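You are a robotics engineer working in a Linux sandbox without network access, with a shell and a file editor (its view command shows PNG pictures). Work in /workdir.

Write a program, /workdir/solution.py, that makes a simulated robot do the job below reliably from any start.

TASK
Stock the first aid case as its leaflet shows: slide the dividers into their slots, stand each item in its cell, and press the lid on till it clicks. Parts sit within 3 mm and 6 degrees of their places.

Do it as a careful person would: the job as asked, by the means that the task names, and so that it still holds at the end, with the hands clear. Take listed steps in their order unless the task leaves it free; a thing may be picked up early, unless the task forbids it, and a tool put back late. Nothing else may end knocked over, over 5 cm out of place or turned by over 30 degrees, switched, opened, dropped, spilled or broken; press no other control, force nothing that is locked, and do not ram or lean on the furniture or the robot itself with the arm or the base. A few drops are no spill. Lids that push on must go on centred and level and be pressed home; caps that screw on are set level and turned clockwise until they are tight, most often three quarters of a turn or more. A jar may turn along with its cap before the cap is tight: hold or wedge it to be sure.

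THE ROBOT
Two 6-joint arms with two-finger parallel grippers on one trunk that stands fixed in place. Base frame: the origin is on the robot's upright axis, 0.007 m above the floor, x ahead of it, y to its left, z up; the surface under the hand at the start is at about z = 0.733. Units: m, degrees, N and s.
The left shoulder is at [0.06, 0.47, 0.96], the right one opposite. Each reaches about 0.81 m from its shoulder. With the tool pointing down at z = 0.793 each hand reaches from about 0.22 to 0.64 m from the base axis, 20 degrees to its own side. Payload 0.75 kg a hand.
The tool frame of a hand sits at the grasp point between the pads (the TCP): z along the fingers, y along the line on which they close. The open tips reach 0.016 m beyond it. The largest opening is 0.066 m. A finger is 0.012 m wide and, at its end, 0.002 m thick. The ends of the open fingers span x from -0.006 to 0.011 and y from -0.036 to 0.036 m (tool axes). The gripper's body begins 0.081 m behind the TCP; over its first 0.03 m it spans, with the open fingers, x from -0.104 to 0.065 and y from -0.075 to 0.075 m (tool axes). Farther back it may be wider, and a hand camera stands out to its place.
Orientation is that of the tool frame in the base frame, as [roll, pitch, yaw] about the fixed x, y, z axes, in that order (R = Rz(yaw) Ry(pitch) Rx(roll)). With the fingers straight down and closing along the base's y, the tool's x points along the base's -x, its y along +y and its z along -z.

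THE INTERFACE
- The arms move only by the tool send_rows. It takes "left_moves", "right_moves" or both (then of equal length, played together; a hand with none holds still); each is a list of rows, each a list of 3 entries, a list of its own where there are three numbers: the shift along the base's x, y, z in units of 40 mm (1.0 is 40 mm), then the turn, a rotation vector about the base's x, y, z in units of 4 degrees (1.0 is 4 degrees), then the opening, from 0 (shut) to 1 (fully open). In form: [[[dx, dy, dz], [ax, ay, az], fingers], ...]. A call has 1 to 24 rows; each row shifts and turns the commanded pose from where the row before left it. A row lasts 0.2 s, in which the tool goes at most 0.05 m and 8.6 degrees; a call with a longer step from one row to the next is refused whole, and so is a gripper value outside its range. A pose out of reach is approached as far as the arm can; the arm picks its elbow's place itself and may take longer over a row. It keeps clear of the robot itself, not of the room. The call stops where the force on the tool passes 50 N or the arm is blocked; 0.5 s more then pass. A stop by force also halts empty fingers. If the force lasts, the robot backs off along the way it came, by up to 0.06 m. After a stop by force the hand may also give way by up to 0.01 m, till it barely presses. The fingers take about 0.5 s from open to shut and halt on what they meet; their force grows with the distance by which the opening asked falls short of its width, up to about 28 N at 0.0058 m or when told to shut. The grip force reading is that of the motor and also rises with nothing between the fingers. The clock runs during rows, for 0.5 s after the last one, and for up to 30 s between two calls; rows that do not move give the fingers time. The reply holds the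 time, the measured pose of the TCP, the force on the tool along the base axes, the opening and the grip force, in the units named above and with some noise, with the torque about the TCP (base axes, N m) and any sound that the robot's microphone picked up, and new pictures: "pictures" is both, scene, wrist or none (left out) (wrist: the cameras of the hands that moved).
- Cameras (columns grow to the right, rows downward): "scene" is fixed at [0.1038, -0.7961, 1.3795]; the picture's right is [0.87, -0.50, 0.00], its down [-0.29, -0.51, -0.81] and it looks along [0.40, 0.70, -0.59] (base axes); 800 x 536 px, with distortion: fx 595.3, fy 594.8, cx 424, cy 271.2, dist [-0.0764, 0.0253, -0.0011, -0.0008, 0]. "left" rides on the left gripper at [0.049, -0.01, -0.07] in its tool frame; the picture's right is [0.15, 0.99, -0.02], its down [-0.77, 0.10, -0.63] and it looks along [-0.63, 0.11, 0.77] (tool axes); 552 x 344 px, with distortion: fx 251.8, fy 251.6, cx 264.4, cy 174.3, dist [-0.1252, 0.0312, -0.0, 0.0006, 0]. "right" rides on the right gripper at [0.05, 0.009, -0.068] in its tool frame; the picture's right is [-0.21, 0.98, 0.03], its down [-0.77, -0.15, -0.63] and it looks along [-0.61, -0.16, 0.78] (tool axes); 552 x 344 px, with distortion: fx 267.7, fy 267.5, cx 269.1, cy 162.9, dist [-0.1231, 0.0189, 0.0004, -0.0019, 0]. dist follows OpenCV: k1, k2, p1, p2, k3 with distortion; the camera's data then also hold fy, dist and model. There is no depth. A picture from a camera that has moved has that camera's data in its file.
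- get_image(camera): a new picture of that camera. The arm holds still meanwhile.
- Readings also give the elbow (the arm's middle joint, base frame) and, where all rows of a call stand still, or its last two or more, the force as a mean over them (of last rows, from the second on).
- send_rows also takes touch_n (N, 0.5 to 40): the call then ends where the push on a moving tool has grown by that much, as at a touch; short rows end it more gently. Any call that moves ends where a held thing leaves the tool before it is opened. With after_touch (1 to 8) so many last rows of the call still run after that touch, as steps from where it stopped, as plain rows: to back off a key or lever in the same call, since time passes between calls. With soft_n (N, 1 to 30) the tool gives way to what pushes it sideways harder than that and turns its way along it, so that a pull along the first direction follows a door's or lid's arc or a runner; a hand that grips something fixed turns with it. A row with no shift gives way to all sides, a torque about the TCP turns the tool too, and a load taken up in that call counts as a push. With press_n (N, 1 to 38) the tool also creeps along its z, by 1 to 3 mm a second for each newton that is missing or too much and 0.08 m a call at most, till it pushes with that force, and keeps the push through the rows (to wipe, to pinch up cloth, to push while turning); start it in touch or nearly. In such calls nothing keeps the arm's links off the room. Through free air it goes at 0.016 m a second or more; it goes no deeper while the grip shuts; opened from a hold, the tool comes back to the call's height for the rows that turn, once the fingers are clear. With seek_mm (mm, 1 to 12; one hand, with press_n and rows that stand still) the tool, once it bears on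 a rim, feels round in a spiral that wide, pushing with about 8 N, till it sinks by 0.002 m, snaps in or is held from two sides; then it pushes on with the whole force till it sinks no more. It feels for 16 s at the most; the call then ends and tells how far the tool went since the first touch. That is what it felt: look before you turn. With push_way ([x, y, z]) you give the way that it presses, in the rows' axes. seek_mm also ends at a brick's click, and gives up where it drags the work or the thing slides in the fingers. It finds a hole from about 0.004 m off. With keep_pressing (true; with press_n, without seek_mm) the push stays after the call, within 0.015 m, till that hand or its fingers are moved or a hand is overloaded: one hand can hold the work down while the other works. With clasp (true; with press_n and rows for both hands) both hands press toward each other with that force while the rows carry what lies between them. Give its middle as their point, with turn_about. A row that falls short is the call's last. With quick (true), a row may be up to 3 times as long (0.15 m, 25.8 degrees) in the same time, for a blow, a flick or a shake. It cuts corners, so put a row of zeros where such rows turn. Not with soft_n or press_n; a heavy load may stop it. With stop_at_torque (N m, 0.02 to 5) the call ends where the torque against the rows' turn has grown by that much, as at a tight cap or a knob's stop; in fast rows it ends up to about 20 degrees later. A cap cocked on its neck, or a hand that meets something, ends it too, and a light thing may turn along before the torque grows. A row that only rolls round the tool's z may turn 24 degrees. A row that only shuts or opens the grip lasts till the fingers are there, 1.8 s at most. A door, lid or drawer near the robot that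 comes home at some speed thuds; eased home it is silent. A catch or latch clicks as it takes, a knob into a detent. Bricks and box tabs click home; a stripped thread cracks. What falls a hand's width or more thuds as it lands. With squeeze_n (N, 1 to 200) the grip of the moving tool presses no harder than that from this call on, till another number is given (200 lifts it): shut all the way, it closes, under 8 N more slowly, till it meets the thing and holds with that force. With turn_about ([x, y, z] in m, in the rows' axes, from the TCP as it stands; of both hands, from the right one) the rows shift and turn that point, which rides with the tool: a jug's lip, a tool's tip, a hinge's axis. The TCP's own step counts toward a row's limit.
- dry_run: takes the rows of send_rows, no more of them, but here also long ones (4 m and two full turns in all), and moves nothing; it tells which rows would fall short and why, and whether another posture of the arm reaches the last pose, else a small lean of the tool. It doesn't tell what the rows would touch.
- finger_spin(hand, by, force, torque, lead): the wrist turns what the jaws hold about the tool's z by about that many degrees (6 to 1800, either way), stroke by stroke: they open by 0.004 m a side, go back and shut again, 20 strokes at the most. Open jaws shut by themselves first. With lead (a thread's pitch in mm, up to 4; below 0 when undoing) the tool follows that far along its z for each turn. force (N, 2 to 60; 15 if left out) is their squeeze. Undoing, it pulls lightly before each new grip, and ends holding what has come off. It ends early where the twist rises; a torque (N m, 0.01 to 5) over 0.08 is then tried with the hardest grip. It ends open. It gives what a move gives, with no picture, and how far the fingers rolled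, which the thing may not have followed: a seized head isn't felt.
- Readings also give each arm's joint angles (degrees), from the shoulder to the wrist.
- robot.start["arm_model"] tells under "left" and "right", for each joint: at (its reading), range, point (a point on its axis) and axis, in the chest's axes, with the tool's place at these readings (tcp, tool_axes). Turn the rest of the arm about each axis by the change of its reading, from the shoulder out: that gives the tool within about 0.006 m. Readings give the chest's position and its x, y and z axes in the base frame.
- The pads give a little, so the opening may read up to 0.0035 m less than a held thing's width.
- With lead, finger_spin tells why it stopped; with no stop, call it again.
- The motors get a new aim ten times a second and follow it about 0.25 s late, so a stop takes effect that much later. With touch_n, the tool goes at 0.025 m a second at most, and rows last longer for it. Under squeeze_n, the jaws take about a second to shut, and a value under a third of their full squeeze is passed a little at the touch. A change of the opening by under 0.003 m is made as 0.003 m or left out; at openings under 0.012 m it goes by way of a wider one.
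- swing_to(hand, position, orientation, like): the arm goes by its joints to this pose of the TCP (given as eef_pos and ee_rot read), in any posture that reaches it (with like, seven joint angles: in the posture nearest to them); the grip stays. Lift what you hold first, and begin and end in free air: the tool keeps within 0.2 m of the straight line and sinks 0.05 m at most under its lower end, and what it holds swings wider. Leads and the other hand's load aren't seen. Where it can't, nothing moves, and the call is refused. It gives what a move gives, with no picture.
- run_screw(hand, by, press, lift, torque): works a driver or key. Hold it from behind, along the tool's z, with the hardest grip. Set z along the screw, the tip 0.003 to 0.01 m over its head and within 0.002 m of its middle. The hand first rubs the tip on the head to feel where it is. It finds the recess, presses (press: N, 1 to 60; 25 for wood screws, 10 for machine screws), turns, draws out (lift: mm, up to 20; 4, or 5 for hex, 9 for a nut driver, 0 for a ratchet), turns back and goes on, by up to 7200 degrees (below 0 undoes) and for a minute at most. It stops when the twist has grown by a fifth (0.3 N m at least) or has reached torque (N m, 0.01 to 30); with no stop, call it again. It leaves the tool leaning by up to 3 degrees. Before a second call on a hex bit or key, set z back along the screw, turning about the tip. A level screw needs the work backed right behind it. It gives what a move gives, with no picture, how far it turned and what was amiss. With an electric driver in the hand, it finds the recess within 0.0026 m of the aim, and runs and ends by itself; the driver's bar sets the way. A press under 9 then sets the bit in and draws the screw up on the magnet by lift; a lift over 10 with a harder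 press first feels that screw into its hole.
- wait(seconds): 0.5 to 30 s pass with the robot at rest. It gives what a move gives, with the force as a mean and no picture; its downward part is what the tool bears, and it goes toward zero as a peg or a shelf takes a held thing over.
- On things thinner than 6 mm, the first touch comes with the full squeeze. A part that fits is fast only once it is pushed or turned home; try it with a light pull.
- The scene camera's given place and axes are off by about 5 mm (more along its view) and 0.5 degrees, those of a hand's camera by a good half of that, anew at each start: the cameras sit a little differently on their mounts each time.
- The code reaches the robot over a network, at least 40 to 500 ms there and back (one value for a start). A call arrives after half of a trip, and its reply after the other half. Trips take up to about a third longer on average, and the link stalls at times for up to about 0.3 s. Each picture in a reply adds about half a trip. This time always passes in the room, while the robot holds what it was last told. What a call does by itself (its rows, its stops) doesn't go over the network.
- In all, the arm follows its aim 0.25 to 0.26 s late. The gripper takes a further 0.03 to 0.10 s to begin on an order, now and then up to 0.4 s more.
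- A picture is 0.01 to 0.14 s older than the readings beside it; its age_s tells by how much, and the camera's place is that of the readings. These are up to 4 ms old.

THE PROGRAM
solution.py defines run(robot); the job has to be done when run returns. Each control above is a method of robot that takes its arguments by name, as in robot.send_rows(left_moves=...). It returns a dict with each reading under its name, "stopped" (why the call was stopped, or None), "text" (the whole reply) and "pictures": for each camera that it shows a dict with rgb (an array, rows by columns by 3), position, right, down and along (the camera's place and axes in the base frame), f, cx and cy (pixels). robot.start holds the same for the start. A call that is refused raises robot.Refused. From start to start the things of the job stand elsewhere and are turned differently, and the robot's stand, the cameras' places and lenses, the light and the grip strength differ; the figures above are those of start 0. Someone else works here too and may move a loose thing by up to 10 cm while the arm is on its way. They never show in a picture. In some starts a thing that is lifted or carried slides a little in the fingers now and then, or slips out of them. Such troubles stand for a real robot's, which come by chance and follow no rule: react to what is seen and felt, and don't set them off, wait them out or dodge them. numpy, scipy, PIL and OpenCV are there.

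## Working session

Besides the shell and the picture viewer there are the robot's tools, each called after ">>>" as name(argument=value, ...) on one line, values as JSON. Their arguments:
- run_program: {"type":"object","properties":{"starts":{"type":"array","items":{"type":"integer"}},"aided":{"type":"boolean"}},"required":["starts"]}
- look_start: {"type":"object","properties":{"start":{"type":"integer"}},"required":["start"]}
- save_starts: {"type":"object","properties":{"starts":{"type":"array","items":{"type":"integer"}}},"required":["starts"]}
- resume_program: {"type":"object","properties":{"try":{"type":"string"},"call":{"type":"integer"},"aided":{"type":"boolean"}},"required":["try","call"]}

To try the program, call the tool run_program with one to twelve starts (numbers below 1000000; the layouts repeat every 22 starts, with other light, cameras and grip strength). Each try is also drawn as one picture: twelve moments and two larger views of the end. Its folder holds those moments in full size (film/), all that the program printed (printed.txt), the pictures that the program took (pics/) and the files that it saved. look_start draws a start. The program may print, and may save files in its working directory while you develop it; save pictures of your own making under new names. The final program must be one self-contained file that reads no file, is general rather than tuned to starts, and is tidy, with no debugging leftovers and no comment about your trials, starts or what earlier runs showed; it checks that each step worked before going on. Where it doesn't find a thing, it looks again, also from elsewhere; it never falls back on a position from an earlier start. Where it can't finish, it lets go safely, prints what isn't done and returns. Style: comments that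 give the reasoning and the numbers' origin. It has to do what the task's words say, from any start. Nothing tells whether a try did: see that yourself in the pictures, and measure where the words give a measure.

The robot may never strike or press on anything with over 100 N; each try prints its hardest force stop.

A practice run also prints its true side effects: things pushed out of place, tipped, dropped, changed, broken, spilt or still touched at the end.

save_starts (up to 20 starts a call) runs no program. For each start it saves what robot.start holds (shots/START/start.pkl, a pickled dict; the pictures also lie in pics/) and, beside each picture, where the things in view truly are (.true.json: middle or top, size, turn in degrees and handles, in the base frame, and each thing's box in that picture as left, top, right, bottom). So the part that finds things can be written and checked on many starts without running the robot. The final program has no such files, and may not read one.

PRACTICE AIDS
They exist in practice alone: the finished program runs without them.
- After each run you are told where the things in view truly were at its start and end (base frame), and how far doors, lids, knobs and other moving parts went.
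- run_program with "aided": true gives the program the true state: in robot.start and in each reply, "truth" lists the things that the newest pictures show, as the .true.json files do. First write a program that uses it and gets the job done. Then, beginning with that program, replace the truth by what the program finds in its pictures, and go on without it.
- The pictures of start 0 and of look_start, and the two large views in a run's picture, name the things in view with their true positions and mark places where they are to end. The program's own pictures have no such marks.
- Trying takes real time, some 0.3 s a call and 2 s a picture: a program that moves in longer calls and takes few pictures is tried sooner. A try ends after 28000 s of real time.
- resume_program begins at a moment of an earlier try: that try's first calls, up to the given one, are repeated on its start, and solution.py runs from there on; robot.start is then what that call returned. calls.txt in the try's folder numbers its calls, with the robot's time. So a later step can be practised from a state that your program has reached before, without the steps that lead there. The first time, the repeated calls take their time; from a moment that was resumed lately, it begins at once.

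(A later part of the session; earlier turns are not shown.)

```bash
cd /workdir && sed -n 1,420p src/60_job.py
```

```text
# ----------------------------------------------------------------------------
# The job
# ----------------------------------------------------------------------------

# By how much a held part may be off, about the fingers' ends, if it has stayed as gripped and if it hasn't.
UNMOVED = np.array([0.7, 0.4, 0.7, 0.6, 0.8, 0.8]) * spread(MM, DEG)
SLID = np.array([3, 0.4, 3, 2, 4, 1.5]) * spread(MM, DEG)
IN_SEAT = np.diag([3 * MM, 3 * MM, 0.7 * MM, 1 * DEG, 1 * DEG, 3 * DEG])
BULGE = np.array([0.65 * MM, 0, 0])     # by which the soft roll squeezes out to the fingers' thicker side
TOLERANCE = 3 * MM


def sits(fit, seat, allowed):
    """Whether the part is seen so near its seat, and a degree inside the six that the task allows."""
    x, y, z = fit.thing.middle - seat.middle
    turn = wrap(yaw_of(fit.thing.frame), np.pi) if len(seat.turns) == 2 else 0
    return (fit.confirmed and np.linalg.norm([x, y, max(z, 0)]) < allowed      # nothing sinks into the floor
            and np.hypot(tilt_of(fit.thing.frame), turn) < 5 * DEG)


def is_near(thing, goal):
    """Whether this is an item that stands in the goal's cell, turned as it is to be."""
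    return thing.kind in ITEMS and np.abs(carry(goal - thing.frame, thing.corners)).max() < 12 * MM


class Job(Bench):
    def __init__(self, robot):
        super().__init__(robot)
        self.tries = collections.Counter()      # for each seat
        self.stations = {}                      # where the case was left for each arm's stage of the work
        self.taken_from = None                  # the poses of part and tool at the last grip

    def bring_case(self):
        """Slides the case to where the next stage is easy: the dividers, or the items and the lid."""
        seats = [seat for seat in self.empty_seats if seat.kind is DIVIDER] or self.empty_seats
        tasks = [(self.left if seat.kind in ITEMS else self.right, seat) for seat in seats]
        last = self.stations.get(seats[0].kind is DIVIDER)
        if last is not None and np.abs(carry(last, FOOT) - carry(self.case.frame, FOOT)).max() < 0.02:
            return
        # A touch on their tray topples the dividers, so it is given a wider berth.
        berth = self.trays[0].at(pose((0, 7 * MM * (seats[0].kind is DIVIDER), 0)) @ self.trays[0].frame)
        obstacles = Terrain(0, [*self.trays, berth, *self.leaflet, *filter(self.is_outside, self.loose)])
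        for _ in range(5):
            station = plan_station(self.case, tasks, obstacles, self.borders)
            way = [] if station is None else plan_slide(self.case.frame, station, obstacles)
            if way: note('station', brief(station), 'room', obstacles.room(np.array([self.case.frame, *way]), FOOT) / MM)  #DEV
            terrain = self.terrain(without=self.case)
            while way and np.isinf((move := plan_haul(self.free_arms, self.case, way, terrain)).cost):
                del way[-2:]
            if not way:
                break
            self.slide_case(move, way)
            self.find_case()
            note('   now', brief(self.case.frame))  #DEV
        self.stations[seats[0].kind is DIVIDER] = self.case.frame

    def slide_case(self, move, way):
        """The case twists in the fingers and the arm trails, so each leg starts from a new sighting."""
        arm, grip = move.arm, inverse(self.case.frame) @ move.origin @ move.grip
        note('slide', arm.side, brief(self.case.frame), brief(way[-1]), 'grip', grip[:3, 3] / MM, 'cost %.1f' % move.cost)  #DEV
        arm.opening = move.opening
        self.travel(arm, raised(self.case.frame @ grip, 0.05), pictures='wrist', squeeze_n=CASE.squeeze)
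        calibration = copy.deepcopy(self.tracker.estimate)      # views from so near would only spoil it
        seen = self.sight_case(arm.view())
        if seen is None:
            return
        tool = seen @ grip
        arm.move(raised(tool, 0.025), pace=0.012)
        if arm.feel(tool):
            arm.grip(CASE.squeeze)
            note('   gap', arm.gap)  #DEV
            for goal in way + way[-1:]:
                tool = goal @ inverse(raised(self.case.frame, goal[2, 3] - self.tracker.table)) @ tool
                if arm.gap < 2 * MM or not arm.chain.reaches(tool):
                    break
                moved = arm.move(tool, pace=0.008, free=False, stride=5 * MM, pictures='wrist')
                self.tracker.doubt(4 * MM, 3 * DEG, arm.tool @ inverse(grip))
                if self.sight_case(arm.view()) is None or not moved or arm.miss(tool).max() > 0.015:
                    break
                grip = inverse(self.case.frame) @ arm.tool
                note('   leg', mmdeg(step_to(goal, self.case.frame))[[0, 1, 5]], mmdeg(step_to(tool, arm.tool)))  #DEV
            arm.relax()
            arm.release()
        self.tracker.estimate = calibration
        self.tracker.doubt(0.01, 5 * DEG, self.case.frame)
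        arm.move(raised(arm.tool, 0.045), pace=0.015)

    def direct_move(self, seat):
        """The move that brings the handiest part of its kind to the seat; None if there is no such part."""
        def plan(thing):
            goals = self.case.frame @ seat.frame @ seat.turns
            nearest = min(goals, key=lambda goal: np.linalg.norm(goal - thing.frame))
            planner, goal = (plan_shift, nearest) if is_near(thing, nearest) else (plan_move, goals[0])
            return planner(self.arms, thing, goal, self.terrain(thing))

        return min((plan(thing) for thing in self.loose if thing.kind is seat.kind),
                   key=lambda move: move.cost, default=None)

    def next_seat(self):
        """The first empty one; but an item that is hemmed in on the table waits till others have made room."""
        def blocked(seat):
            move = self.direct_move(seat)
            return move and np.isinf(move.cost) and self.is_outside(move.thing)

        seats = list(itertools.takewhile(lambda seat: seat.kind in ITEMS, self.empty_seats))
        if not seats or len(self.free_arms) < 2:
            return self.empty_seats[0]
        return next(itertools.filterfalse(blocked, seats), min(seats, key=lambda seat: self.tries[seat]))

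    def choose(self, seat):
        """The next move toward the seat, by way of a stop on the table if the part needs a new grip."""
        goal, move = self.case.frame @ seat.frame, self.direct_move(seat)
        if move is None:
            raise Stuck(f'the {seat.name} is not to be found')
        if move.cost > 13:      # more than two easy moves would cost
            others = self.hiders(move.thing)
            places = itertools.islice(free_places(self.tracker.table, self.trays, others, self.borders), 8)
            stops = [upright(*place, yaw * DEG) @ rest
                     for place in places for yaw in range(0, 360, 45) for rest in move.thing.rests]
            room = Terrain(0, others).room(np.reshape(stops, (-1, 4, 4)), skin_of(move.thing.solids, 10 * MM))
            move = plan_move(self.arms, move.thing, goal, self.terrain(move.thing), np.array(stops)[room > 8 * MM])
        if np.isinf(move.cost):
            self.loose.remove(move.thing)
            raise Mishap(f'no grip takes the {seat.name} to its place')
        return move

    def sight_loose(self, thing, view, near=False):
        """The part as this view has it. A dent has no sure size, so it tells less than the table or the case.

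        A jolted divider leans in its holder by 12 degrees. From `near` it shows edge on, which hides its tilt.
        """
        tilting = 0.3 if near else 1
        freedom = NUDGED * [1, 1, not thing.dented, tilting, tilting, 1]
        leans = (0, -12, 12) if thing.kind is DIVIDER and not near else (0,)
        guesses = [thing.at(thing.frame @ pose(turn=(0, lean * DEG, 0))) for lean in leans]
        fit = max((best_fit(guess, [view], self.hiders(), freedom) for guess in guesses), key=lambda fit: fit.merit)
        show('before', fit)  #DEV
        note('   shift', mmdeg(step_to(thing.frame, fit.thing.frame)))  #DEV
        if not fit.confirmed:
            raise Mishap(f'the {thing.name} is not where it was')
        if not thing.dented or self.is_outside(thing):
            return fit.thing
        in_case = inverse(self.case.frame) @ thing.frame
        self.sight_case(view)
        return thing.at(self.case.frame @ in_case)

    def take(self, move, lift=0.04):
        """Picks the part up, after a look at it past the fingers and another from just above it."""
        arm, thing = move.arm, move.thing
        grip, tool = inverse(thing.frame) @ move.origin @ move.grip, move.origin @ move.grip
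        note('take', thing.name, arm.side, brief(move.origin), 'cost %.1f' % (move.cost - 3), 'tip', carry(move.grip, TIP) / MM, 'axis', move.grip[:3, 2] * 100)  #DEV
        rise = carry(thing.frame, thing.corners)[:, 2].max() - carry(tool, TIP)[2] + 8 * MM
        arm.opening = OPEN
        aside = np.sign(arm.mount[1, 3]) * (OPEN - move.opening) / 2
        terrain, skin = self.terrain(), arm.skin(OPEN)
        peeks = [raised(tool @ pose((30 * MM, aside, -back * MM)), up * MM)
                 for up in range(0, 100, 10) for back in (60, 90)]
        peek = next((peek for peek in peeks if terrain.clearance(peek, skin)[0] > 0.01), peeks[-1])
        self.travel(arm, peek, pictures='wrist', squeeze_n=CASE.squeeze)
        self.loose.remove(thing)
        thing = self.sight_loose(thing, arm.view())
        tool, arm.opening = thing.frame @ grip, move.opening
        arm.move(raised(tool, max(rise + 16 * MM, arm.tool[2, 3] - tool[2, 3])), pace=0.02)
        arm.move(raised(tool, rise), pace=0.012, pictures='wrist')
        tool = self.sight_loose(thing, arm.view(), near=True).frame @ grip
        arm.settle(raised(tool, rise), 2 * MM, 4 * MM)
        if not arm.feel(tool):
            raise Mishap(f'the fingers met something at the {thing.name}')
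        arm.settle(tool, 2 * MM)
        # A divider that is pushed, snatched or lifted briskly jolts its tray, and the others fall.
        delicate = thing.kind is DIVIDER
        if delicate:
            arm.centre(tool, 0.45 * MM)
        self.gripped.add(thing.kind)
        for squeeze in [5] * delicate + [thing.squeeze]:
            arm.grip(squeeze)
        note('   gap %.1f' % (arm.gap / MM), arm.reply[arm.side + '_gripper_force'])  #DEV
        if not 0.4 * move.width < arm.gap < move.width + 6 * MM:
            raise Mishap(f'the fingers missed the {thing.name}')
        self.taken_from, arm.clamp = (tool @ inverse(move.grip), tool), arm.gap
        shift = (inverse(arm.tool) @ tool)[:3, 3] * [1, 0, 1] + BULGE * thing.soft      # the fingers centre it
        arm.held = thing.kind.squeezed.at(pose(shift) @ inverse(move.grip))
        arm.bear(thing.weight)
        if delicate:
            arm.move(raised(arm.tool, 0.014), pace=0.004, stride=2 * MM)
        arm.move(raised(tool, lift), pace=0.3 * lift, free=thing.kind is not LID)
        if thing.kind is LID:
            arm.draw_in()

    def sight_held(self, view):
        """Measures how the part sits in the fingers, where it may have slid down or swung.

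        One view leaves some doubt, so a greater change is believed only if it fits clearly better.
        """
        arm, axes, hiders = view.arm, view.tool[:3, :3], self.hiders()
        if arm.held.soft:       # its dent varies more than its place does
            return
        guess = arm.held.at(view.tool @ arm.held.frame)
        freedom = linalg.block_diag(axes, axes)
        freedom[:3, 3:] = np.cross(axes.T, guess.place - carry(view.tool, TIP)).T
        fits = [(Fit(guess, [view], hiders, freedom * UNMOVED, (4, 3, 2)), 0.1 * (guess.kind in ITEMS)),
                (best_fit(guess, [view], hiders, freedom * SLID), 0)]
        if fits[1][0].support < 0.6:
            frames = [raised(guess.frame, -drop * MM) for drop in (8, 16, 24, 32)]
            frames += [view.tool @ pose(TIP + (0, 0, z * MM), (0, turn * DEG, 0)) @ pose(-TIP) @ arm.held.frame
                       for turn in range(-30, 31, 10) for z in (0, 8)]
            fits += [(best_fit(guess.at(frame), [view], hiders, 1.5 * freedom * SLID), -0.1) for frame in frames]
        fit = max(fits, key=lambda entry: entry[0].merit + entry[1])[0]
        show('held', fit)  #DEV
        note('   in hand', mmdeg(step_to(np.eye(4), inverse(guess.frame) @ fit.thing.frame)))  #DEV
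        if fit.confirmed:
            arm.held = arm.held.at(inverse(view.tool) @ fit.thing.frame)

    def vantage(self, arm, tool):
        """A pose near this one, turned alike, from which much of the case shows past the hand and its load."""
        steps = np.linspace(-1, 1, 7) * (0.09 + arm.held.size[1] * 0.6)
        shifts = np.array(list(itertools.product(steps, steps, (0.012, 0.05))))
        tools = np.array([pose(shift) @ tool for shift in shifts])
        usable = (arm.chain.slack(tools) > 0) & (self.terrain().clearance(tools, arm.skin(arm.gap)) > 0.01)
        costs = np.sum((shifts / 0.15) ** 2, 1) + strain(arm, 2 * arm.held.weight, tools)
        view, best = copy.copy(arm.last_view), (np.inf, raised(tool, 0.012))
        view.gap = arm.gap
        for cost, tool in sorted(zip(costs[usable], tools[usable]), key=lambda entry: entry[0]):
            if cost + 0.2 < best[0]:
                view.refresh(tool)
                outline = Outline(view, self.case, [*self.hiders(self.case), arm.held.sign.at(tool @ arm.held.frame)])
                best = min(best, (cost + 150 / (outline.count + 1), tool), key=lambda entry: entry[0])
        return best[1]

    def hover(self, arm, seat, target):
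        """Brings the held part to the target over its seat, and returns the case's pose as seen from there."""
        for number in range(4):
            self.travel(arm, self.vantage(arm, self.case.frame @ target @ inverse(arm.held.frame)), pictures='wrist')
            self.sight_held(arm.view())
            case = self.sight_case(arm.last_view)
            if case is None and number % 2 == 0:        # the other hand has a free view
                self.find_case()
                self.bring_case()
                continue
            case = self.case.frame if case is None else case
            if not self.has_room(arm, raised(case @ seat @ inverse(arm.held.frame), 8 * MM)):
                break
            self.travel(arm, case @ target @ inverse(arm.held.frame), pace=0.02, pictures='wrist')
            if (case := self.sight_both(arm.view(), case)) is not None:
                return case
        raise Mishap(f'the {arm.held.name} cannot be put in as it is held')

    def sight_both(self, view, case):
        """Refines the case's pose by what little shows of it; None if it or the held part has shifted."""
        arm, before = view.arm, view.arm.held
        self.sight_held(view)
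        part = arm.held.sign.at(view.tool @ arm.held.frame)
        fit = best_fit(CASE.at(case), [view], [*self.tracker.contents(case), part], 0.3 * JOLTED)
        show('near', fit)  #DEV
        compare(part, fit.thing.frame)  #DEV
        if np.linalg.norm(arm.held.middle - before.middle) > 4 * MM or fit.support < 0.35 and fit.count > 60:
            note('SHIFTED')  #DEV
            arm.held = before
            return None
        return fit.thing.frame if fit.support > 0.5 and fit.count > 40 else case

    def slide_in(self, arm, seat):
        """A divider has 0.6 mm of play lengthwise and no lead-in, which is less than the arm errs.

        So it goes in by one corner, is drawn against that end of the slot, and is then set level.
        """
        def tilted(end, angle, inward, upward):
            corner = np.array([0, end * DIVIDER.size[1] / 2, 0])
            shift = np.array([0, end * (0.65 - inward), RIM - FLOOR + upward]) * MM
            return seat @ pose(corner + shift, (-end * angle * DEG, 0, 0)) @ pose(-corner)

        def ease(end):
            """The corner on the camera's side goes first, unless the other is easier to reach."""
            slack = arm.chain.slack(self.case.frame @ tilted(end, 8, 0, 0) @ inverse(arm.held.frame))
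            return min(slack, 0), end * arm.held.frame[0, 1]

        def sunk():
            return RIM * MM - carry(inverse(case) @ arm.tool @ arm.held.frame, DIVIDER.corners)[:, 2].min()

        for inward in (2.7, 4, 1.5, 2.7, 5):
            end = max((1, -1), key=ease)
            case = self.hover(arm, seat, tilted(end, 8, inward, 9))
            tools = [case @ tilted(end, *step) @ inverse(arm.held.frame) for step in (
                (8, inward, 4), (8, inward, -9), (7, inward - 4, -12), (0, inward - 4.5, -16), (0, 0, -31))]
            arm.move(tools[0], pace=0.01)
            arm.settle(tools[0], 1.5 * MM, 4 * MM)
            arm.move(tools[1], pace=0.006, free=False)
            note('   corner %.1f' % (sunk() / MM), mmdeg(step_to(tools[1], arm.tool)))  #DEV
            if sunk() > 3 * MM:
                arm.move(*tools[2:4], pace=0.004, free=False)
                note('   half %.1f' % (sunk() / MM), mmdeg(step_to(tools[3], arm.tool)))  #DEV
                if sunk() > 9 * MM:
                    arm.move(tools[4], pace=0.008, free=False)
                    note('   down %.1f' % (sunk() / MM), mmdeg(step_to(tools[4], arm.tool)))  #DEV
                    return
            arm.move(raised(arm.tool, sunk() + 15 * MM), pace=0.008, free=False)
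        raise Mishap('the divider does not go into its slot')

    @staticmethod
    def lower(arm, frame):
        """Whether the held item gets right to the floor; a bottle that falls by only 2 mm rocks out of place."""
        down = raised(frame @ inverse(arm.held.frame), -2 * MM)
        arm.move(raised(down, 9 * MM), down, pace=0.006, free=False)
        note('      lower', mmdeg(step_to(down, arm.tool)))  #DEV
        arm.settle(down, 0.9 * MM, 3 * MM, free=False)
        return arm.miss(down)[1] < 9 * MM

    def stand_in(self, arm, seat):
        """Lowers the item in stages from above its neighbours, with a last look when it is in its cell.

        A thin box swings in the fingers at a touch, so in an end cell it keeps off the divider's tab.
        """
        outward = 3 * np.sign(seat[0, 3]) * (abs(seat[0, 3]) > (UNITS / 2 - 0.75) * PITCH * MM)
        for _ in range(3):
            case = self.hover(arm, seat, raised(seat, 80 * MM))
            high, over, past, inside = (case @ pose(np.multiply(step, MM)) @ seat @ inverse(arm.held.frame)
                                        for step in ((outward, 0, 76), (outward, 0, 54), (0, 0, 35), (0, 0, 15)))
            arm.move(high, pace=0.012)
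            if arm.feel(over):
                arm.settle(over, 1.4 * MM, 4 * MM)
                if arm.feel(past) and arm.feel(inside, pictures='wrist'):
                    if (case := self.sight_both(arm.view(), case)) is not None and self.lower(arm, case @ seat):
                        return
            arm.move(raised(past, 55 * MM), pace=0.012, free=False)
        raise Mishap(f'the {arm.held.name} does not go into its cell')

    def shift(self, move):
        """Betters an item's place without lifting it out of its cell, so that it can neither catch nor fall."""
        self.take(move, lift=9 * MM)
        self.lower(move.arm, self.taken_from[0] @ inverse(move.origin) @ move.goal)

    def put_on(self, arm, seat):
        """The lid fits as closely, so it is hooked over one corner, drawn against it and set level.

        That corner goes down by half of the 9 mm from the rim to the flange, lest it catch outside the flange.
        It is the one nearest the shoulder, which then only has to sink; so far out it may be too weak to lift.
        """
        def tilted(share, outward, upward):
            corner, shift = np.array([0.128 * x, 0.067 * y, 0]), np.array([outward * x, outward * y, upward]) * MM
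            return seat @ pose(corner + shift, share * DEG * np.array([-3 * y, 1.6 * x, 0])) @ pose(-corner)

        x, y, _ = np.sign(carry(inverse(self.case.frame @ seat), arm.chain.shoulder))
        arm.heard = ''
        for outward, height in ((2.2, 4), (3.5, 4), (1.2, 2), (2.2, 5.5)):
            case = self.hover(arm, seat, tilted(1, 0, 60))
            high, round_items, over, hooked, *rest = (case @ tilted(*step) @ inverse(arm.held.frame) for step in (
                (1, 0, 55), (1, 0, 32), (1, outward, 14), (1, outward, height),
                (1, -2, height - 1), (0, -1.5, -1), (0, 0, -4)))
            arm.move(high, pace=0.012)
            if arm.feel(round_items) and arm.feel(over):
                arm.settle(over, 1.5 * MM, 2 * MM)
                arm.feel(hooked, pace=0.005)
                arm.settle(hooked, 1.5 * MM, 2.5 * MM, free=False)
                for tool in rest:
                    note('   lid', mmdeg(step_to(np.eye(4), inverse(case @ seat) @ arm.tool @ arm.held.frame)), arm.force)  #DEV
                    arm.feel(tool, pace=0.005)
                note('   lid', mmdeg(step_to(np.eye(4), inverse(case @ seat) @ arm.tool @ arm.held.frame)), arm.force)  #DEV
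                if np.all(arm.miss(rest[-1]) < (6 * MM, 11 * MM)):      # its edge is past the rim
                    arm.press((12, 22, 29, 34, 38, 41, 44), until=lambda: arm.clicked)
            if arm.clicked:
                return
            note('LID FAILED')  #DEV
            arm.move(high, pace=0.008, free=False)
            self.check_items()
        raise Mishap('the lid does not click home')

    def set_down(self, arm, frame):
        """Puts the held part down at this pose on the table."""
        note('SET DOWN', brief(frame))  #DEV
        tool = frame @ inverse(arm.held.frame)
        self.travel(arm, raised(tool, 0.04))
        for height in (0.015, -0.001):
            arm.feel(raised(tool, height), pace=0.006)
        self.loose.append(self.let_go(arm).at(frame))

    @staticmethod
    def let_go(arm):
        part = arm.held
        arm.release()
        arm.move(raised(arm.tool, 0.04), pace=0.01)
        return part

    def inspect(self, arm, seats, distance, leeway=0.0):
        """Checks in two or three views that the parts sit well. Those that don't are loose again.

        The views err by up to a millimetre, and the lid's snap can shift an item by as much. So at first much
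        less is allowed than the task does; but a slot holds its divider, and a dented roll is hard to better.
        """
        def passes(seat):
            if seat.kind in ITEMS and self.tries[seat] <= FORCE * seat.soft and not leeway: return False  #DEV
            allowed = (1.5 + 0.25 * self.tries[seat] + 0.5 * (seat.kind is DIVIDER) + 0.3 * seat.soft) * MM + leeway
            return len(views) > 1 and sits(fits[seat], seat, min(allowed, TOLERANCE) - 0.3 * MM * (3 - len(views)))

        views, fits = [], {}
        place = carry(self.case.frame, np.mean([seat.middle for seat in seats], 0))
        for view in self.looks(arm, place, distance, ((25, 30, -30), (15, -45, 15), (35, 0, 30))):
            if (case := self.sight_case(view)) is None:
                self.find_case()
                continue
            view.refresh(inverse(case) @ view.tool)
            views.append(view)
            for seat in seats:
                others = [CASE.at(np.eye(4)), *(part for other, part in self.seated.items() if other is not seat)]
                close = Fit(self.seated[seat], views, others, IN_SEAT, (2, 2))      # print can't lead this astray
                fits[seat] = max(close, best_fit(self.seated[seat], views, others, IN_SEAT), key=lambda fit: fit.merit)
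                show('after', fits[seat])  #DEV
                note('   SEAT', seat.name, mmdeg(np.r_[fits[seat].thing.middle - seat.middle, step_to(self.seated[seat].frame, fits[seat].thing.frame)[3:]]), 's%.2f c%.2f' % (fits[seat].support, fits[seat].colouring))  #DEV
                compare(fits[seat].thing.at(case @ fits[seat].thing.frame), case)  #DEV
            seats = list(itertools.filterfalse(passes, seats))
            if not seats:
                return
        for seat in filter(fits.get, seats):
            if (fit := fits[seat]).confirmed or fit.quality < 0.2:
                note('UNSEATED', seat.name)  #DEV
                del self.seated[seat]
            if fit.confirmed:
                self.loose.append(fit.thing.at(self.case.frame @ fit.thing.frame))
                if sits(fit, seat, TOLERANCE) and np.isinf(self.direct_move(seat).cost):    # it will do, and must
```

```bash
cd /workdir && sed -n 420,520p src/60_job.py && cat src/20_vision.py && cat tail_dev.py
```

```text
                if sits(fit, seat, TOLERANCE) and np.isinf(self.direct_move(seat).cost):    # it will do, and must
                    self.loose.pop()
                    self.seated[seat] = fit.thing

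    def check_items(self):
        """Makes sure that none has been pushed aside since it was put in."""
        items = [seat for seat in self.seats if seat.kind in ITEMS]
        self.inspect(self.free_arms[0], items, 0.28, leeway=0.3 * MM)
        if not all(seat in self.seated for seat in items):
            raise Mishap(f'the {self.empty_seats[0].name} has shifted in its cell')

    def stock(self, seat):
        """Moves one part to the seat or toward it."""
        self.free_hands()
        self.search(self.at_work[0].tool[:3, 3])
        self.unseen = []
        self.bring_case()
        if seat.kind is LID:
            self.check_items()
        move = self.choose(seat)
        target = inverse(self.case.frame) @ move.goal
        move.arm.tried += [move.origin @ move.grip, move.goal @ move.grip]
        if is_near(move.thing.at(move.origin), move.goal):
            self.shift(move)
        else:
            self.take(move)
            if not move.last:
                self.set_down(move.arm, move.goal)
                return
            {DIVIDER: self.slide_in, LID: self.put_on}.get(seat.kind, self.stand_in)(move.arm, target)
        self.seated[seat] = self.let_go(move.arm).at(target)
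        move.arm.tried = []
        if seat.kind is not LID:
            self.inspect(move.arm, [seat], 0.2)

    def put_back(self, arm):
        """Where it was taken. If it has swung too far for that, the hand goes back as it came."""
        frame, tool = self.taken_from
        if not self.has_room(arm, raised(frame, 8 * MM) @ inverse(arm.held.frame)):
            feet = [carry(stand, arm.held.corners)[:, 2].min() for stand in (frame, tool @ arm.held.frame)]
            frame = raised(tool, max(0, feet[0] - feet[1])) @ arm.held.frame
        self.set_down(arm, frame)

    def free_hands(self):
        """Puts back what a hand holds, and lifts the fingers clear."""
        for arm in self.arms:
            if arm.held:
                self.put_back(arm)
            elif arm.tool[2, 3] < self.tracker.table + 0.11:
                self.let_go(arm)

    def work(self):
        if self.seats: self.survey = bool  #DEV
        if not any(attempt(self.survey) for _ in range(3)):
            raise Stuck('the things on the table cannot be made out')
        while self.empty_seats:
            checkpoint(self)  #DEV
            seat = self.next_seat()
            self.tries[seat] += 1
            if self.tries[seat] > 10:
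                raise Stuck(f'the {seat.name} would not go into its place')
            if self.tries[seat] == 1:
                self.left.tried, self.right.tried = [], []
            if self.tries[seat] % 3 == 0:       # another place for the case may help
                self.stations.clear()
            attempt(self.stock, seat)


def attempt(step, *arguments):
    """Whether the step gets through without a mishap."""
    try:
        step(*arguments)
    except Mishap as mishap:
        note('MISHAP', mishap)  #DEV
        print(f'Trying again, as {mishap}.')
        return False
    return True


def run(robot):
    job = Job(robot)
    job = restore(job, robot)  #DEV
    try:
        job.work()
        print('The case is stocked and its lid has clicked home.')
    except Stuck as trouble:
        left = ', '.join(seat.name for seat in job.empty_seats) or 'everything'
        print(f'Not done, as {trouble}. Still to be put in place: {left}.')
        with contextlib.suppress(Stuck):
            job.free_hands()
    for arm in list(job.at_work):
        with contextlib.suppress(Stuck):
            job.park(arm)


# ----------------------------------------------------------------------------
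# Seeing: known shapes are matched to the pictures' edges; colour only tells them apart
# ----------------------------------------------------------------------------

# Hue and its leeway (degrees), least and most saturation, with the case's white as neutral.
COLOURS = {
    'white': (0, 180, 0.0, 0.16), 'rib': (0, 180, 0.0, 0.3), 'finger': (0, 180, 0.0, 1.0),
    'clear': (0, 180, 0.0, 0.35), 'label': (0, 180, 0.0, 0.3),
    'grey': (0, 180, 0.0, 0.09), 'black': (0, 180, 0.0, 0.25), 'orange': (23, 11, 0.45, 1.0),
    'red': (2, 11, 0.37, 1.0), 'pink': (322, 26, 0.17, 0.55), 'brown': (16, 12, 0.27, 0.8),
    'beige': (39, 13, 0.17, 0.42), 'yellow': (51, 12, 0.3, 1.0), 'green': (127, 14, 0.23, 1.0),
    'teal': (181, 14, 0.33, 1.0), 'blue': (217, 11, 0.33, 1.0), 'purple': (273, 14, 0.21, 1.0),
}
DARKNESS = {'finger': 2, 'rib': 1}      # darker than the background, and than white
GRID = 1.5 * MM                         # of the maps seen from above


def sample(image, pixels, method=cv2.INTER_LINEAR):
    """The image's values at a two-dimensional array of pixel positions."""
    return cv2.remap(image, pixels.astype(np.float32), None, method, borderMode=cv2.BORDER_REPLICATE)


def likeness(rgb, colour):
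    """How well each pixel goes with the colour, from 0 to 1."""
    hue, saturation, _ = cv2.split(cv2.cvtColor(np.maximum(rgb, 0) + np.float32(6), cv2.COLOR_RGB2HSV))
    middle, leeway, least, most = COLOURS[colour]
    off_hue = np.maximum(np.abs(wrap(hue - middle, 360)) - leeway, 0) / 10
    off_saturation = np.maximum(np.maximum(least - saturation, saturation - most), 0) / 0.08
    return np.exp(-off_hue ** 2 - off_saturation ** 2)


class View:
    """A picture from a hand's camera, and where that hand was."""

    def __init__(self, arm, picture):
        self.arm, self.angles, self.gap = arm, arm.angles, arm.gap
        self.raw = np.asarray(picture['rgb'])
        self.focal = np.array([picture['f'], picture['fy']])
        self.centre = np.array([picture['cx'], picture['cy']])
        self.distortion = np.array(picture['dist'], float)
        self.refresh()

    def refresh(self, tool=None):
        """Takes up what is known by now of the arm and its camera."""
        self.rgb = (self.raw / self.arm.white).astype(np.float32)
        self.tool = self.arm.true_pose(self.angles) if tool is None else tool
        self.frame = self.tool @ self.arm.mount
        self.eye = self.frame[:3, 3]
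        self.fingers = make_fingers(round(self.gap / MM)).at(self.tool)

    def project(self, points):
        local = carry(inverse(self.frame), points)
        x, y = np.moveaxis(local[..., :2] / np.maximum(local[..., 2:], 1e-4), -1, 0)
        k1, k2, p1, p2, k3 = self.distortion
        r2 = np.minimum(x * x + y * y, 3.0)     # the lens model holds only a little beyond the corners
        gain = 1 + r2 * (k1 + r2 * (k2 + r2 * k3)) + 2 * (p1 * np.clip(y, -2, 2) + p2 * np.clip(x, -2, 2))
        return np.stack([x * gain + p2 * r2, y * gain + p1 * r2], -1) * self.focal + self.centre

    def rays(self, pixels):
        flat = cv2.undistortPointsIter(((pixels - self.centre) / self.focal).reshape(-1, 1, 2), np.eye(3),
                                       self.distortion, None, None, (3, 20, 1e-7))[:, 0]
        return unit(np.c_[flat, np.ones(len(flat))]) @ self.frame[:3, :3].T

    def holds(self, pixels, border=3):
        return np.all((pixels > border) & (pixels < np.array(self.raw.shape[1::-1]) - 1 - border), -1)

    def open_sight(self):
        """At a quarter of the picture's size: 1 where the fingers aren't in the way."""
        pixels = np.stack(np.meshgrid(*[np.arange(0.0, size, 4) for size in self.raw.shape[1::-1]]), -1)
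        clear = np.isinf(cast([self.fingers], self.eye, self.rays(pixels))[0])
        return cv2.erode(clear.reshape(pixels.shape[:2]).astype(np.float32), np.ones((3, 3)))

    def rectified(self, points):
        """The picture drawn on a grid of points, and where it really shows them."""
        pixels = self.project(points)
        return sample(self.rgb, pixels), sample(self.open_sight, pixels / 4) * self.holds(pixels)


class Outline:
    """Points on the edges of a thing that show in a view, some pixels apart."""

    def __init__(self, view, thing, others):
        self.view, self.count = view, 0
        ends = thing.outline(view.eye)
        lengths = np.linalg.norm(np.cross(*unit(ends - view.eye).swapaxes(0, 1)), axis=1) * view.focal[0]
        points, along = spaced(ends, lengths, np.clip(lengths.sum() / 300, 2, 6))
        pixels = view.project(points)
        inside = view.holds(pixels)
        if not inside.any():
            return
        points, along, pixels = points[inside], along[inside], pixels[inside]
        slopes = (view.project(points[:, None] + 1e-5 * np.eye(3)) - pixels[:, None]) / 1e-5
        normals = unit(np.einsum('nk,nkj->nj', along, slopes))[:, ::-1] * [1, -1]
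        across = pixels + np.array([-1.5, -0.1, 0.1, 1.5])[:, None, None] * normals
        hiders = [] if thing.name == 'fingers' else [view.fingers, *others]
        depths, colours = (a.reshape(4, -1) for a in cast([thing], view.eye, view.rays(across)))
        hidden = cast(hiders, view.eye, view.rays(pixels + (across[::3] - pixels) * 2))[0].reshape(2, -1)
        distances = np.linalg.norm(points - view.eye, axis=1)
        # An edge shows where the colour changes or the surface bends, unless another lies too near.
        bent = np.abs(depths[0] + depths[3] - 2 * distances) > 0.5 * distances / view.focal[0]
        keep = (depths[1:3].max(0) > distances - MM) & (depths[1:3].min(0) > distances - 3 * MM)
        keep &= (hidden.min(0) > distances) & (colours[0] == colours[1]) & (colours[2] == colours[3])
        keep &= (bent | (colours[0] != colours[3])) & np.all(colours != 'hidden', 0) & np.any(colours != '', 0)
        keep &= (colours[0] != colours[3]) | ~np.isin(colours[0], list(DARKNESS))
        self.count, self.pixels, self.normals = keep.sum(), pixels[keep], normals[keep]
        self.colours, self.points = colours[::3, keep], points[keep]
        shifts = np.einsum('nkj,nj->nk', slopes[keep], self.normals)
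        self.terms = np.c_[shifts, np.cross(self.points - thing.place, shifts)]     # pixels per step

    def edges(self, reach):
        """Along each normal: offsets, the contrast of an edge there (or 0), and how well its colours fit."""
        offsets = np.arange(-reach - 1.5, reach + 1.6, 0.5)
        strips = sample(self.view.rgb, self.pixels[:, None] + offsets[:, None] * self.normals[:, None],
                        cv2.INTER_CUBIC)
        change = ndimage.gaussian_filter1d(strips, 1.2, axis=1, order=1, mode='nearest')[:, 3:-3]
        contrast = np.linalg.norm(change, axis=2)
        fitting = np.ones_like(contrast)
        for before, after in set(zip(*self.colours)):
            rows = (self.colours[0] == before) & (self.colours[1] == after)
            for colour, other, part in ((before, after, slice(0, -6)), (after, before, slice(6, None))):
                like = likeness(strips[rows, part], colour or other)
                fitting[rows] *= 0.2 + 0.8 * (like if colour else 1 - like)
            fitting[rows] *= change[rows].sum(2) * (DARKNESS.get(before, 0) - DARKNESS.get(after, 0)) >= 0
        low, peak, high = contrast[:, :-2], contrast[:, 1:-1], contrast[:, 2:]
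        between = np.clip(0.25 * (low - high) / np.minimum(low - 2 * peak + high, -1e-6), -0.25, 0.25)
        return offsets[4:-4] + between, peak * ((peak >= high) & (peak > low) & (peak > 3)), fitting[:, 1:-1]

    def search(self, reach):
        """How far along each normal the likeliest edge lies, and how well its colours fit (0 for none)."""
        offsets, contrast, fitting = self.edges(reach)
        best = np.arange(self.count), (np.sqrt(contrast) * fitting * np.exp(-(offsets / reach) ** 2 / 2)).argmax(1)
        return offsets[best], fitting[best] * (contrast[best] > 0)


def outlines_of(thing, views, others):
    return [outline for view in views if (outline := Outline(view, thing, others)).count]


def spaced(ends, lengths, spacing):
    """Evenly spaced points on line segments, and the segments' directions there."""
    totals = np.cumsum(lengths)
    marks = np.arange(spacing / 2, totals[-1], spacing)
    edge = np.searchsorted(totals, marks)
    along = ends[edge, 1] - ends[edge, 0]
    return ends[edge, 0] + along * ((totals[edge] - marks) / lengths[edge])[:, None], unit(along)


ON_TABLE = np.diag([10 * MM, 10 * MM, 1.5 * MM, 0, 0, 10 * DEG])
ANYHOW = np.diag(spread(20 * MM, 5 * DEG))


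class Fit:
    """A thing moved till its edges lie on those in the views.

    The columns of `freedom` are the steps by which its pose may be off. `support` is the share of
    its outline that the pictures confirm, `covariance` how well that fixes its pose.
    """

    def __init__(self, thing, views, others=(), freedom=ON_TABLE, reaches=(5, 3, 2), amounts=(0,) * 6):
        self.views, self.others, self.thing = views, others, thing.at(nudged(thing.frame, freedom @ amounts))
        self.guess = thing.frame  #DEV
        for reach in reaches:
            self.support, self.merit, self.count, self.covariance = 0.0, 0.0, 0, freedom @ freedom.T
            if not (outlines := outlines_of(self.thing, views, others)):
                return
            terms = np.concatenate([outline.terms for outline in outlines]) @ freedom
            offsets, fitting = map(np.concatenate, zip(*(outline.search(reach) for outline in outlines)))
            offsets, self.count = offsets + terms @ amounts, len(terms)
            # Neighbours err alike, so a view counts as 40 points at most, good to half a pixel.
            worth = (fitting > 0) * min(1, 40 * len(outlines) / self.count) / 0.5 ** 2
            for scale in np.array([0.6, 0.4, 0.3, 0.2, 0.2]) * reach:
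                weights = worth / (1 + ((offsets - terms @ amounts) / scale) ** 2)
                normal = terms.T @ (terms * weights[:, None]) + np.eye(6)
                amounts = np.linalg.solve(normal, terms.T @ (weights * offsets))
            self.thing.frame = nudged(thing.frame, freedom @ amounts)
            self.covariance = freedom @ np.linalg.solve(normal, freedom.T)
            hits = np.exp(-((offsets - terms @ amounts) / 1.2) ** 2) / (self.count + 5)
            self.support, self.merit = hits @ (fitting > 0), hits @ np.sqrt(fitting) - unlikelihood(amounts)

    def colouring(self):
        """How well the pixels that the thing covers go with its colours. Glare leaves that open."""
        total, count = 0.0, 1e-9
        for view in self.views:
            for colour, rgb in covered(view, self.thing, self.others).items():
                glare = (rgb * view.arm.white).max(1) > 245
                total, count = total + np.maximum(likeness(rgb[None], colour), 0.6 * glare).sum(), count + len(rgb)
        return total / count

    @property
    def quality(self):
        return self.support * self.colouring

    @property
    def evidence(self):
        """Also counts how much is in view, as any straight edge confirms a sliver of a big thing."""
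        return (self.support - 0.25) * self.colouring * self.count

    @property
    def confirmed(self):
        """Stray edges alone give a support of 0.2 to 0.4; a clear outline makes up for washed-out colours."""
        return self.support > 0.42 and self.colouring > np.interp(self.support, (0.42, 0.6, 0.72), (0.57, 0.4, 0.2))


def unlikelihood(amounts):
    return 0.015 * np.log1p(np.square(amounts)).sum(-1)


def best_fit(thing, views, others, freedom):
    """A fit that isn't caught by stray edges: a swarm of poses settles on ever less blurred ones."""
    starts = [np.zeros(6)]
    if outlines := outlines_of(thing, views, others):
        terms = np.concatenate([outline.terms for outline in outlines]) @ freedom
        reach = int(np.clip(2 * np.linalg.norm(terms, axis=1).mean(), 8, 48))
        _, contrast, fitting = map(np.concatenate, zip(*(outline.edges(reach) for outline in outlines)))
        chance = np.random.default_rng(0)
        rows = chance.permutation(len(terms))[:250]
        terms, marks = terms[rows], np.pad(np.sqrt(fitting * np.minimum(contrast / 8, 1))[rows], ((0, 0), (9, 9)))
        swarms = chance.normal(size=(6, 200, 6)) * np.linspace(0.4, 1.4, 6)[:, None, None]
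        for blur in np.geomspace(reach / 5, 0.8, 12):
            size = 2 * int(3 * blur) + 1
            hill = np.exp(-np.linspace(-1.5, 1.5, size) ** 2)[None] - 1
            blurred = ndimage.grey_dilation(marks, structure=hill, mode='constant')
            cells = np.clip((2 * swarms @ terms.T + marks.shape[1] / 2).astype(int), 0, marks.shape[1] - 1)
            scores = blurred[np.arange(len(terms)), cells].mean(2) - unlikelihood(swarms)
            fittest = np.take_along_axis(swarms, np.argsort(-scores)[:, :20, None], 1)
            scatter = np.linalg.cholesky(np.linalg.inv(12 * terms.T @ terms / len(terms) / blur ** 2 + 4 * np.eye(6)))
            swarms = np.tile(fittest, (1, 10, 1)) + chance.normal(size=swarms.shape) @ scatter.T
        for start in fittest[np.argsort(-scores.max(1))[:4], 0]:
            if np.all(np.abs((starts - start) @ terms.T).mean(1) > 0.7):
                starts.append(start)
    return max((Fit(thing, views, others, freedom, (4, 3, 2), start) for start in starts), key=lambda fit: fit.merit)


def covered(view, thing, others=()):
    """For each of the thing's colours, samples of the picture where that colour should show."""
    corners = np.clip(view.project(carry(thing.frame, thing.corners)), 0, np.array(view.raw.shape[1::-1]) - 1)
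    pixels = np.stack(np.meshgrid(*np.linspace(corners.min(0), corners.max(0), 36).T), -1)
    rays = view.rays(pixels)
    depths, colours = cast([thing], view.eye, rays)
    shown = (depths < cast([view.fingers, *others], view.eye, rays)[0]) & (colours != 'hidden')
    rgb = sample(view.rgb, pixels).reshape(-1, 3)
    return {colour: rgb[shown & (colours == colour)] for colour in set(colours[shown])}


class Scan:
    """Looks for shapes in a square of the table, in the views redrawn as from above.

    A thing's top edges fall on each other in all views when these are drawn at the edges' height.
    """

    def __init__(self, views, middle, half_width):
        self.views, self.levels = views, {}
        steps = np.arange(-half_width, half_width, GRID)
        self.places = np.stack(np.meshgrid(middle[0] + steps, middle[1] + steps, indexing='ij'), -1)

    def level(self, height):
        """Each view at that height with its share in each cell, and the edges' mean orientation."""
        key = round(height / (2 * MM))
        if key not in self.levels:
            points = np.dstack([self.places, np.full(self.places.shape[:2], key * 2 * MM)])
            images, shown = zip(*(view.rectified(points) for view in self.views))
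            shares = (np.array(shown) / (np.sum(shown, 0) + 0.4)).astype(np.float32)
            edges = 0
            for image, share in zip(images, shares):
                smooth = cv2.GaussianBlur(np.log(image + 25), (0, 0), 0.7)
                slope = cv2.Sobel(smooth, -1, 0, 1) + 1j * cv2.Sobel(smooth, -1, 1, 0)
                edges = edges + share * (slope ** 2).sum(2) / ((np.abs(slope) ** 2).sum(2) + 0.1)
            self.levels[key] = images, shares, cv2.GaussianBlur(np.dstack([edges.real, edges.imag]), (0, 0), 0.8)
        return self.levels[key]

    @staticmethod
    def summed(image, offsets, weights):
        """For each cell, the weighted sum of the image at these offsets (complex) from it."""
        cells = np.round(np.array([offsets.real, offsets.imag]) / GRID).astype(int)
        half = np.abs(cells).max(1, keepdims=True)
        kernel = np.zeros(2 * half[:, 0] + 1, np.float32)
        np.add.at(kernel, tuple(cells + half), weights)
        return cv2.filter2D(image, -1, kernel, borderType=cv2.BORDER_CONSTANT)

    def candidates(self, thing, yaws, count):
        """The likeliest poses of the thing, which is given at its height over the base's origin."""
        eye, sign = 1000 * UP, thing.sign.at(thing.frame)
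        ends = sign.outline(eye)
        rim, along = spaced(ends, np.linalg.norm(np.diff(ends[..., :2], axis=1)[:, 0], axis=1), GRID)
        beside = rim + np.array([-0.5, 0.5])[:, None, None] * MM * unit(np.cross(along, UP))
        depths, colours = (a.reshape(2, -1) for a in cast([sign], eye, unit(beside.reshape(-1, 3) - eye)))
        tops = np.maximum(eye[2] - depths, 0)
        shows = (colours[0] != colours[1]) | (np.abs(tops[0] - tops[1]) > 4 * MM)
        shows &= np.abs(tops.max(0) - rim[:, 2]) < MM
        rim, normals = rim[shows], unit(along[shows, :2]) @ [1j, -1]
        layers = [(rim[part, :2] @ [1, 1j], normals[part] ** 2 / len(rim), self.level(rim[part, 2].mean())[2])
                  for part in by_height(rim, 8 * MM)]
        body = sign.inner_points
        fills = []
        for part in by_height(body, 12 * MM):
            images, shares, _ = self.level(body[part, 2].mean())
            like = sum(share * likeness(image, thing.colour) for image, share in zip(images, shares))
            fills.append((body[part, :2] @ [1, 1j], like))
        scores = []
        for turn in np.exp(1j * np.asarray(yaws)):
            edges = sum(self.summed(image[..., 0], points * turn, (weights * turn ** 2).real)
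                        + self.summed(image[..., 1], points * turn, (weights * turn ** 2).imag)
                        for points, weights, image in layers)
            colour = sum(self.summed(like, points * turn, 1 / len(body)) for points, like in fills)
            scores.append(edges * (0.05 + colour))
        best, which = np.max(scores, 0), np.argmax(scores, 0)
        peaks = np.argwhere((best == ndimage.maximum_filter(best, 11)) & (best > 0))
        peaks = sorted(map(tuple, peaks), key=lambda cell: -best[cell])[:count]
        self.scores = [best[cell] for cell in peaks]  #DEV
        return [thing.at(upright(*self.places[cell], 0, yaws[which[cell]]) @ thing.frame) for cell in peaks]


def by_height(points, step):
    """Masks that sort the points into layers from the top down; scant layers are left out."""
    layers = ((points[:, 2].max() - points[:, 2]) // step).astype(int)
    return [layers == k for k in np.flatnonzero(np.bincount(layers) > 0.1 * len(points))]


# ---- development only ----
import os, pickle, time, traceback
np.set_printoptions(precision=1, suppress=True, linewidth=220)
class Dev:
    calls = 0; shots = 0; log = None; truth = {}; t = 0; pics = 0; fits = []
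def note(*a):
    Dev.log = Dev.log or open('log.txt', 'w')
    print('%3d' % Dev.calls, *a, file=Dev.log, flush=True)
def brief(F):
    return '(%.1f %.1f %.1f y%.1f t%.1f)' % (*F[:3, 3] / MM, yaw_of(F) / DEG, tilt_of(F) / DEG)
def mmdeg(step):
    return step / spread(MM, DEG)
def overlay(view, things, others=()):
    im = cv2.resize(view.raw[..., ::-1].copy(), None, fx=1.5, fy=1.5, interpolation=cv2.INTER_CUBIC)
    for t in things:
        o = Outline(view, t, [x for x in [*things, *others] if x is not t])
        for u in (o.pixels if o.count else []): cv2.circle(im, tuple(np.round((u + .5) * 1.5 - .5).astype(int).tolist()), 1, (0, 255, 0) if t.colour in ('orange', 'red', 'pink') else (0, 0, 255), -1)
    return im
def show(tag, fit, save=True):
    note('   fit', tag, brief(fit.thing.frame), 's%.2f c%.2f n%d' % (fit.support, fit.colouring, fit.count))
    for v in fit.views:
        if not hasattr(v, 'png'): v.png = cv2.imencode('.png', v.raw)[1]
    Dev.fits.append(dict(call=Dev.calls, tag=tag, name=fit.thing.name, frame=fit.thing.frame, guess=fit.guess, support=fit.support, others=[(t.name, t.frame) for t in fit.others], truth=Dev.truth,
        views=[dict(png=v.png, side=v.arm.side, white=v.arm.white, mount=v.arm.mount, tool=v.tool, gap=v.gap, focal=v.focal, centre=v.centre, distortion=v.distortion) for v in fit.views]))
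    if save:
        for v in fit.views[-2:]:
            Dev.shots += 1; cv2.imwrite('d%03d_%03d_%s.jpg' % (Dev.calls, Dev.shots, tag.split()[0]), overlay(v, [fit.thing], fit.others))
def show_all(views, things):
    for v in views:
        Dev.shots += 1; cv2.imwrite('d%03d_%03d_all.jpg' % (Dev.calls, Dev.shots), overlay(v, things))
class Saver(pickle.Pickler):
    def persistent_id(self, o):
        if isinstance(o, Tap): return 'robot'
        if isinstance(o, type) and globals().get(o.__name__) is o: return o.__name__
        return SHARED.get(id(o))
SHARED = {id(getattr(p, k) if k else p): (i, k) for i, p in enumerate([CASE, DIVIDER, LID, *ITEMS, ITEMS[6].squeezed]) for k in ('', 'solids', 'grips', 'widths', 'drawbacks')}
SAME = lambda part: part
def checkpoint(job):
    Dev.job = job
    note('CHECKPOINT', len(job.empty_seats), 'cpu %.0f' % time.process_time())
    Saver(open('state%d.pkl' % Dev.calls, 'wb')).dump(job)
    if len(job.empty_seats) <= STOP_AT: raise Stuck('stop')
FORCE = int(open('/workdir/force.txt').read())
STOP_AT = int(open('/workdir/stop_at.txt').read())
def restore(job, robot):
    if robot.start['t'] < .5: return job
    import glob
    for folder, call in (l.split() for l in open('/workdir/resume.txt')):
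        class Loader(pickle.Unpickler):
            def persistent_load(self, k):
                if k == 'robot': return robot
                if isinstance(k, str): return globals()[k]
                p = [CASE, DIVIDER, LID, *ITEMS, ITEMS[6].squeezed][k[0]]
                return getattr(p, k[1]) if k[1] else p
        old = Loader(open(f'/workdir/runs/{folder}/state{call}.pkl', 'rb')).load()
        if all(np.linalg.norm(a.reading[:3, 3] - b.reading[:3, 3]) < .004 for a, b in zip(old.arms, job.arms)):
            Dev.calls = int(call); note('restored', folder, call); return old
    raise RuntimeError('no state')
def truth_report():
    T = Dev.truth; c = [t for t in T if t['name'] == 'first aid case']
    if not c: return
    F = upright(*c[0]['centre'][:2], c[0]['foot_top_z'][0], c[0]['yaw'] * DEG); s = ''
    for t in T:
        p = carry(inverse(F), t['centre']) / MM
        if t is not c[0] and abs(p[0]) < 135 and abs(p[1]) < 75: s += ' %s%s/%s' % (t['name'][:3], p.round().astype(int), t.get('tilt'))
    note('   truth', brief(F), s)
def compare(thing, seen):
    T = Dev.truth; c = [t for t in T if t['name'] == 'first aid case']
    mine = carry(inverse(seen), thing.middle) / MM; rel = inverse(seen) @ thing.frame
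    if not c: return
    F = upright(*c[0]['centre'][:2], c[0]['foot_top_z'][0], c[0]['yaw'] * DEG)
    if abs(wrap(yaw_of(F) - yaw_of(seen))) > 2: F = F @ upright(0, 0, 0, np.pi)
    t = min((t for t in T if t is not c[0]), key=lambda t: np.linalg.norm(carry(inverse(F), t['centre']) / MM - mine), default=None)
    if t: note('   truth', t['name'], carry(inverse(F), t['centre']) / MM, 'tilt', t.get('tilt'), 'yaw %.0f' % wrap(t.get('yaw', 0) - yaw_of(F) / DEG, 180), 'mine', mine, 'tilt %.1f yaw %.1f' % (tilt_of(rel) / DEG, wrap(yaw_of(rel) / DEG, 180)))
class Tap:
    def __init__(self, robot):
        self.robot, self.start, self.Refused, self.replies = robot, robot.start, robot.Refused, []
    def __getattr__(self, name):
        def call(**k):
            r = getattr(self.robot, name)(**k); Dev.calls += 1
            c = dict(r); c['pictures'] = {n: {**p, 'rgb': cv2.imencode('.png', np.asarray(p['rgb']))[1]} for n, p in (r.get('pictures') or {}).items()}
            self.replies.append((name, k, c))
            if r.get('stopped'): note('STOPPED', r['stopped'])
            extra = [l for l in r.get('text', '').split('\n') if not l.startswith(('t:', 'left', 'right', 'chest', 'truth', 'stops so far', 'stopped in'))]
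            if extra: note('TEXT', ' / '.join(extra)[:300])
            if 'truth' in r and r['truth']: Dev.truth = r['truth']
            return r
        return call
def final_errors(tap):
    """true offsets from the seats at the end; the case's yaw is refined by the dividers"""
    seats = Dev.job.seats; T = tap.get_image(camera='scene').get('truth')
    if not T or not seats: return
    c = [t for t in T if t['name'] == 'first aid case'][0]
    def errors(F):
        out = []
        for t in T:
            same = [s for s in seats if s.name in t['name'] and t is not c]
            if same: out.append((t['name'], min(((carry(inverse(F), t['centre']) - s.middle) / MM for s in same), key=np.linalg.norm), t))
        return out
    F = min((upright(*c['centre'][:2], c['foot_top_z'][0], (c['yaw'] + d + h) * DEG) for d in np.linspace(-.5, .5, 11) for h in (0, 180)), key=lambda F: sum(min(e @ e, 9) * (1 if 'divider' in n else .1) for n, e, _ in errors(F)))
    note('FINAL', ' '.join('%s%s' % (n[:3], (e[:2].round(1).tolist() if abs(e[2]) < 1.5 else e.round(1).tolist())) + ('y%.0f' % y if 'box' in n and abs(y := wrap(t.get('yaw', 0) - c['yaw'], 180)) > 2 else '') + ('t%s' % t['tilt'] if t.get('tilt') else '') for n, e, t in errors(F) if np.linalg.norm(e) > 1.8 or (t.get('tilt') or 0) > 3 or 'box' in n and abs(wrap(t.get('yaw', 0) - c['yaw'], 180)) > 2).replace(', ', ','))
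plain_run = run
def run(robot):
    tap = Tap(robot)
    try:
        plain_run(tap)
        if type(robot).__name__ != 'Replay': final_errors(tap)
    except Exception:
        note(traceback.format_exc()); print(traceback.format_exc()[-600:])
    if type(robot).__name__ != 'Replay':
        pickle.dump((robot.start, tap.replies), open('replies.pkl', 'wb')); pickle.dump(Dev.fits, open('fits.pkl', 'wb'))
    print('calls', Dev.calls, 'cpu %.0f' % time.process_time())
```

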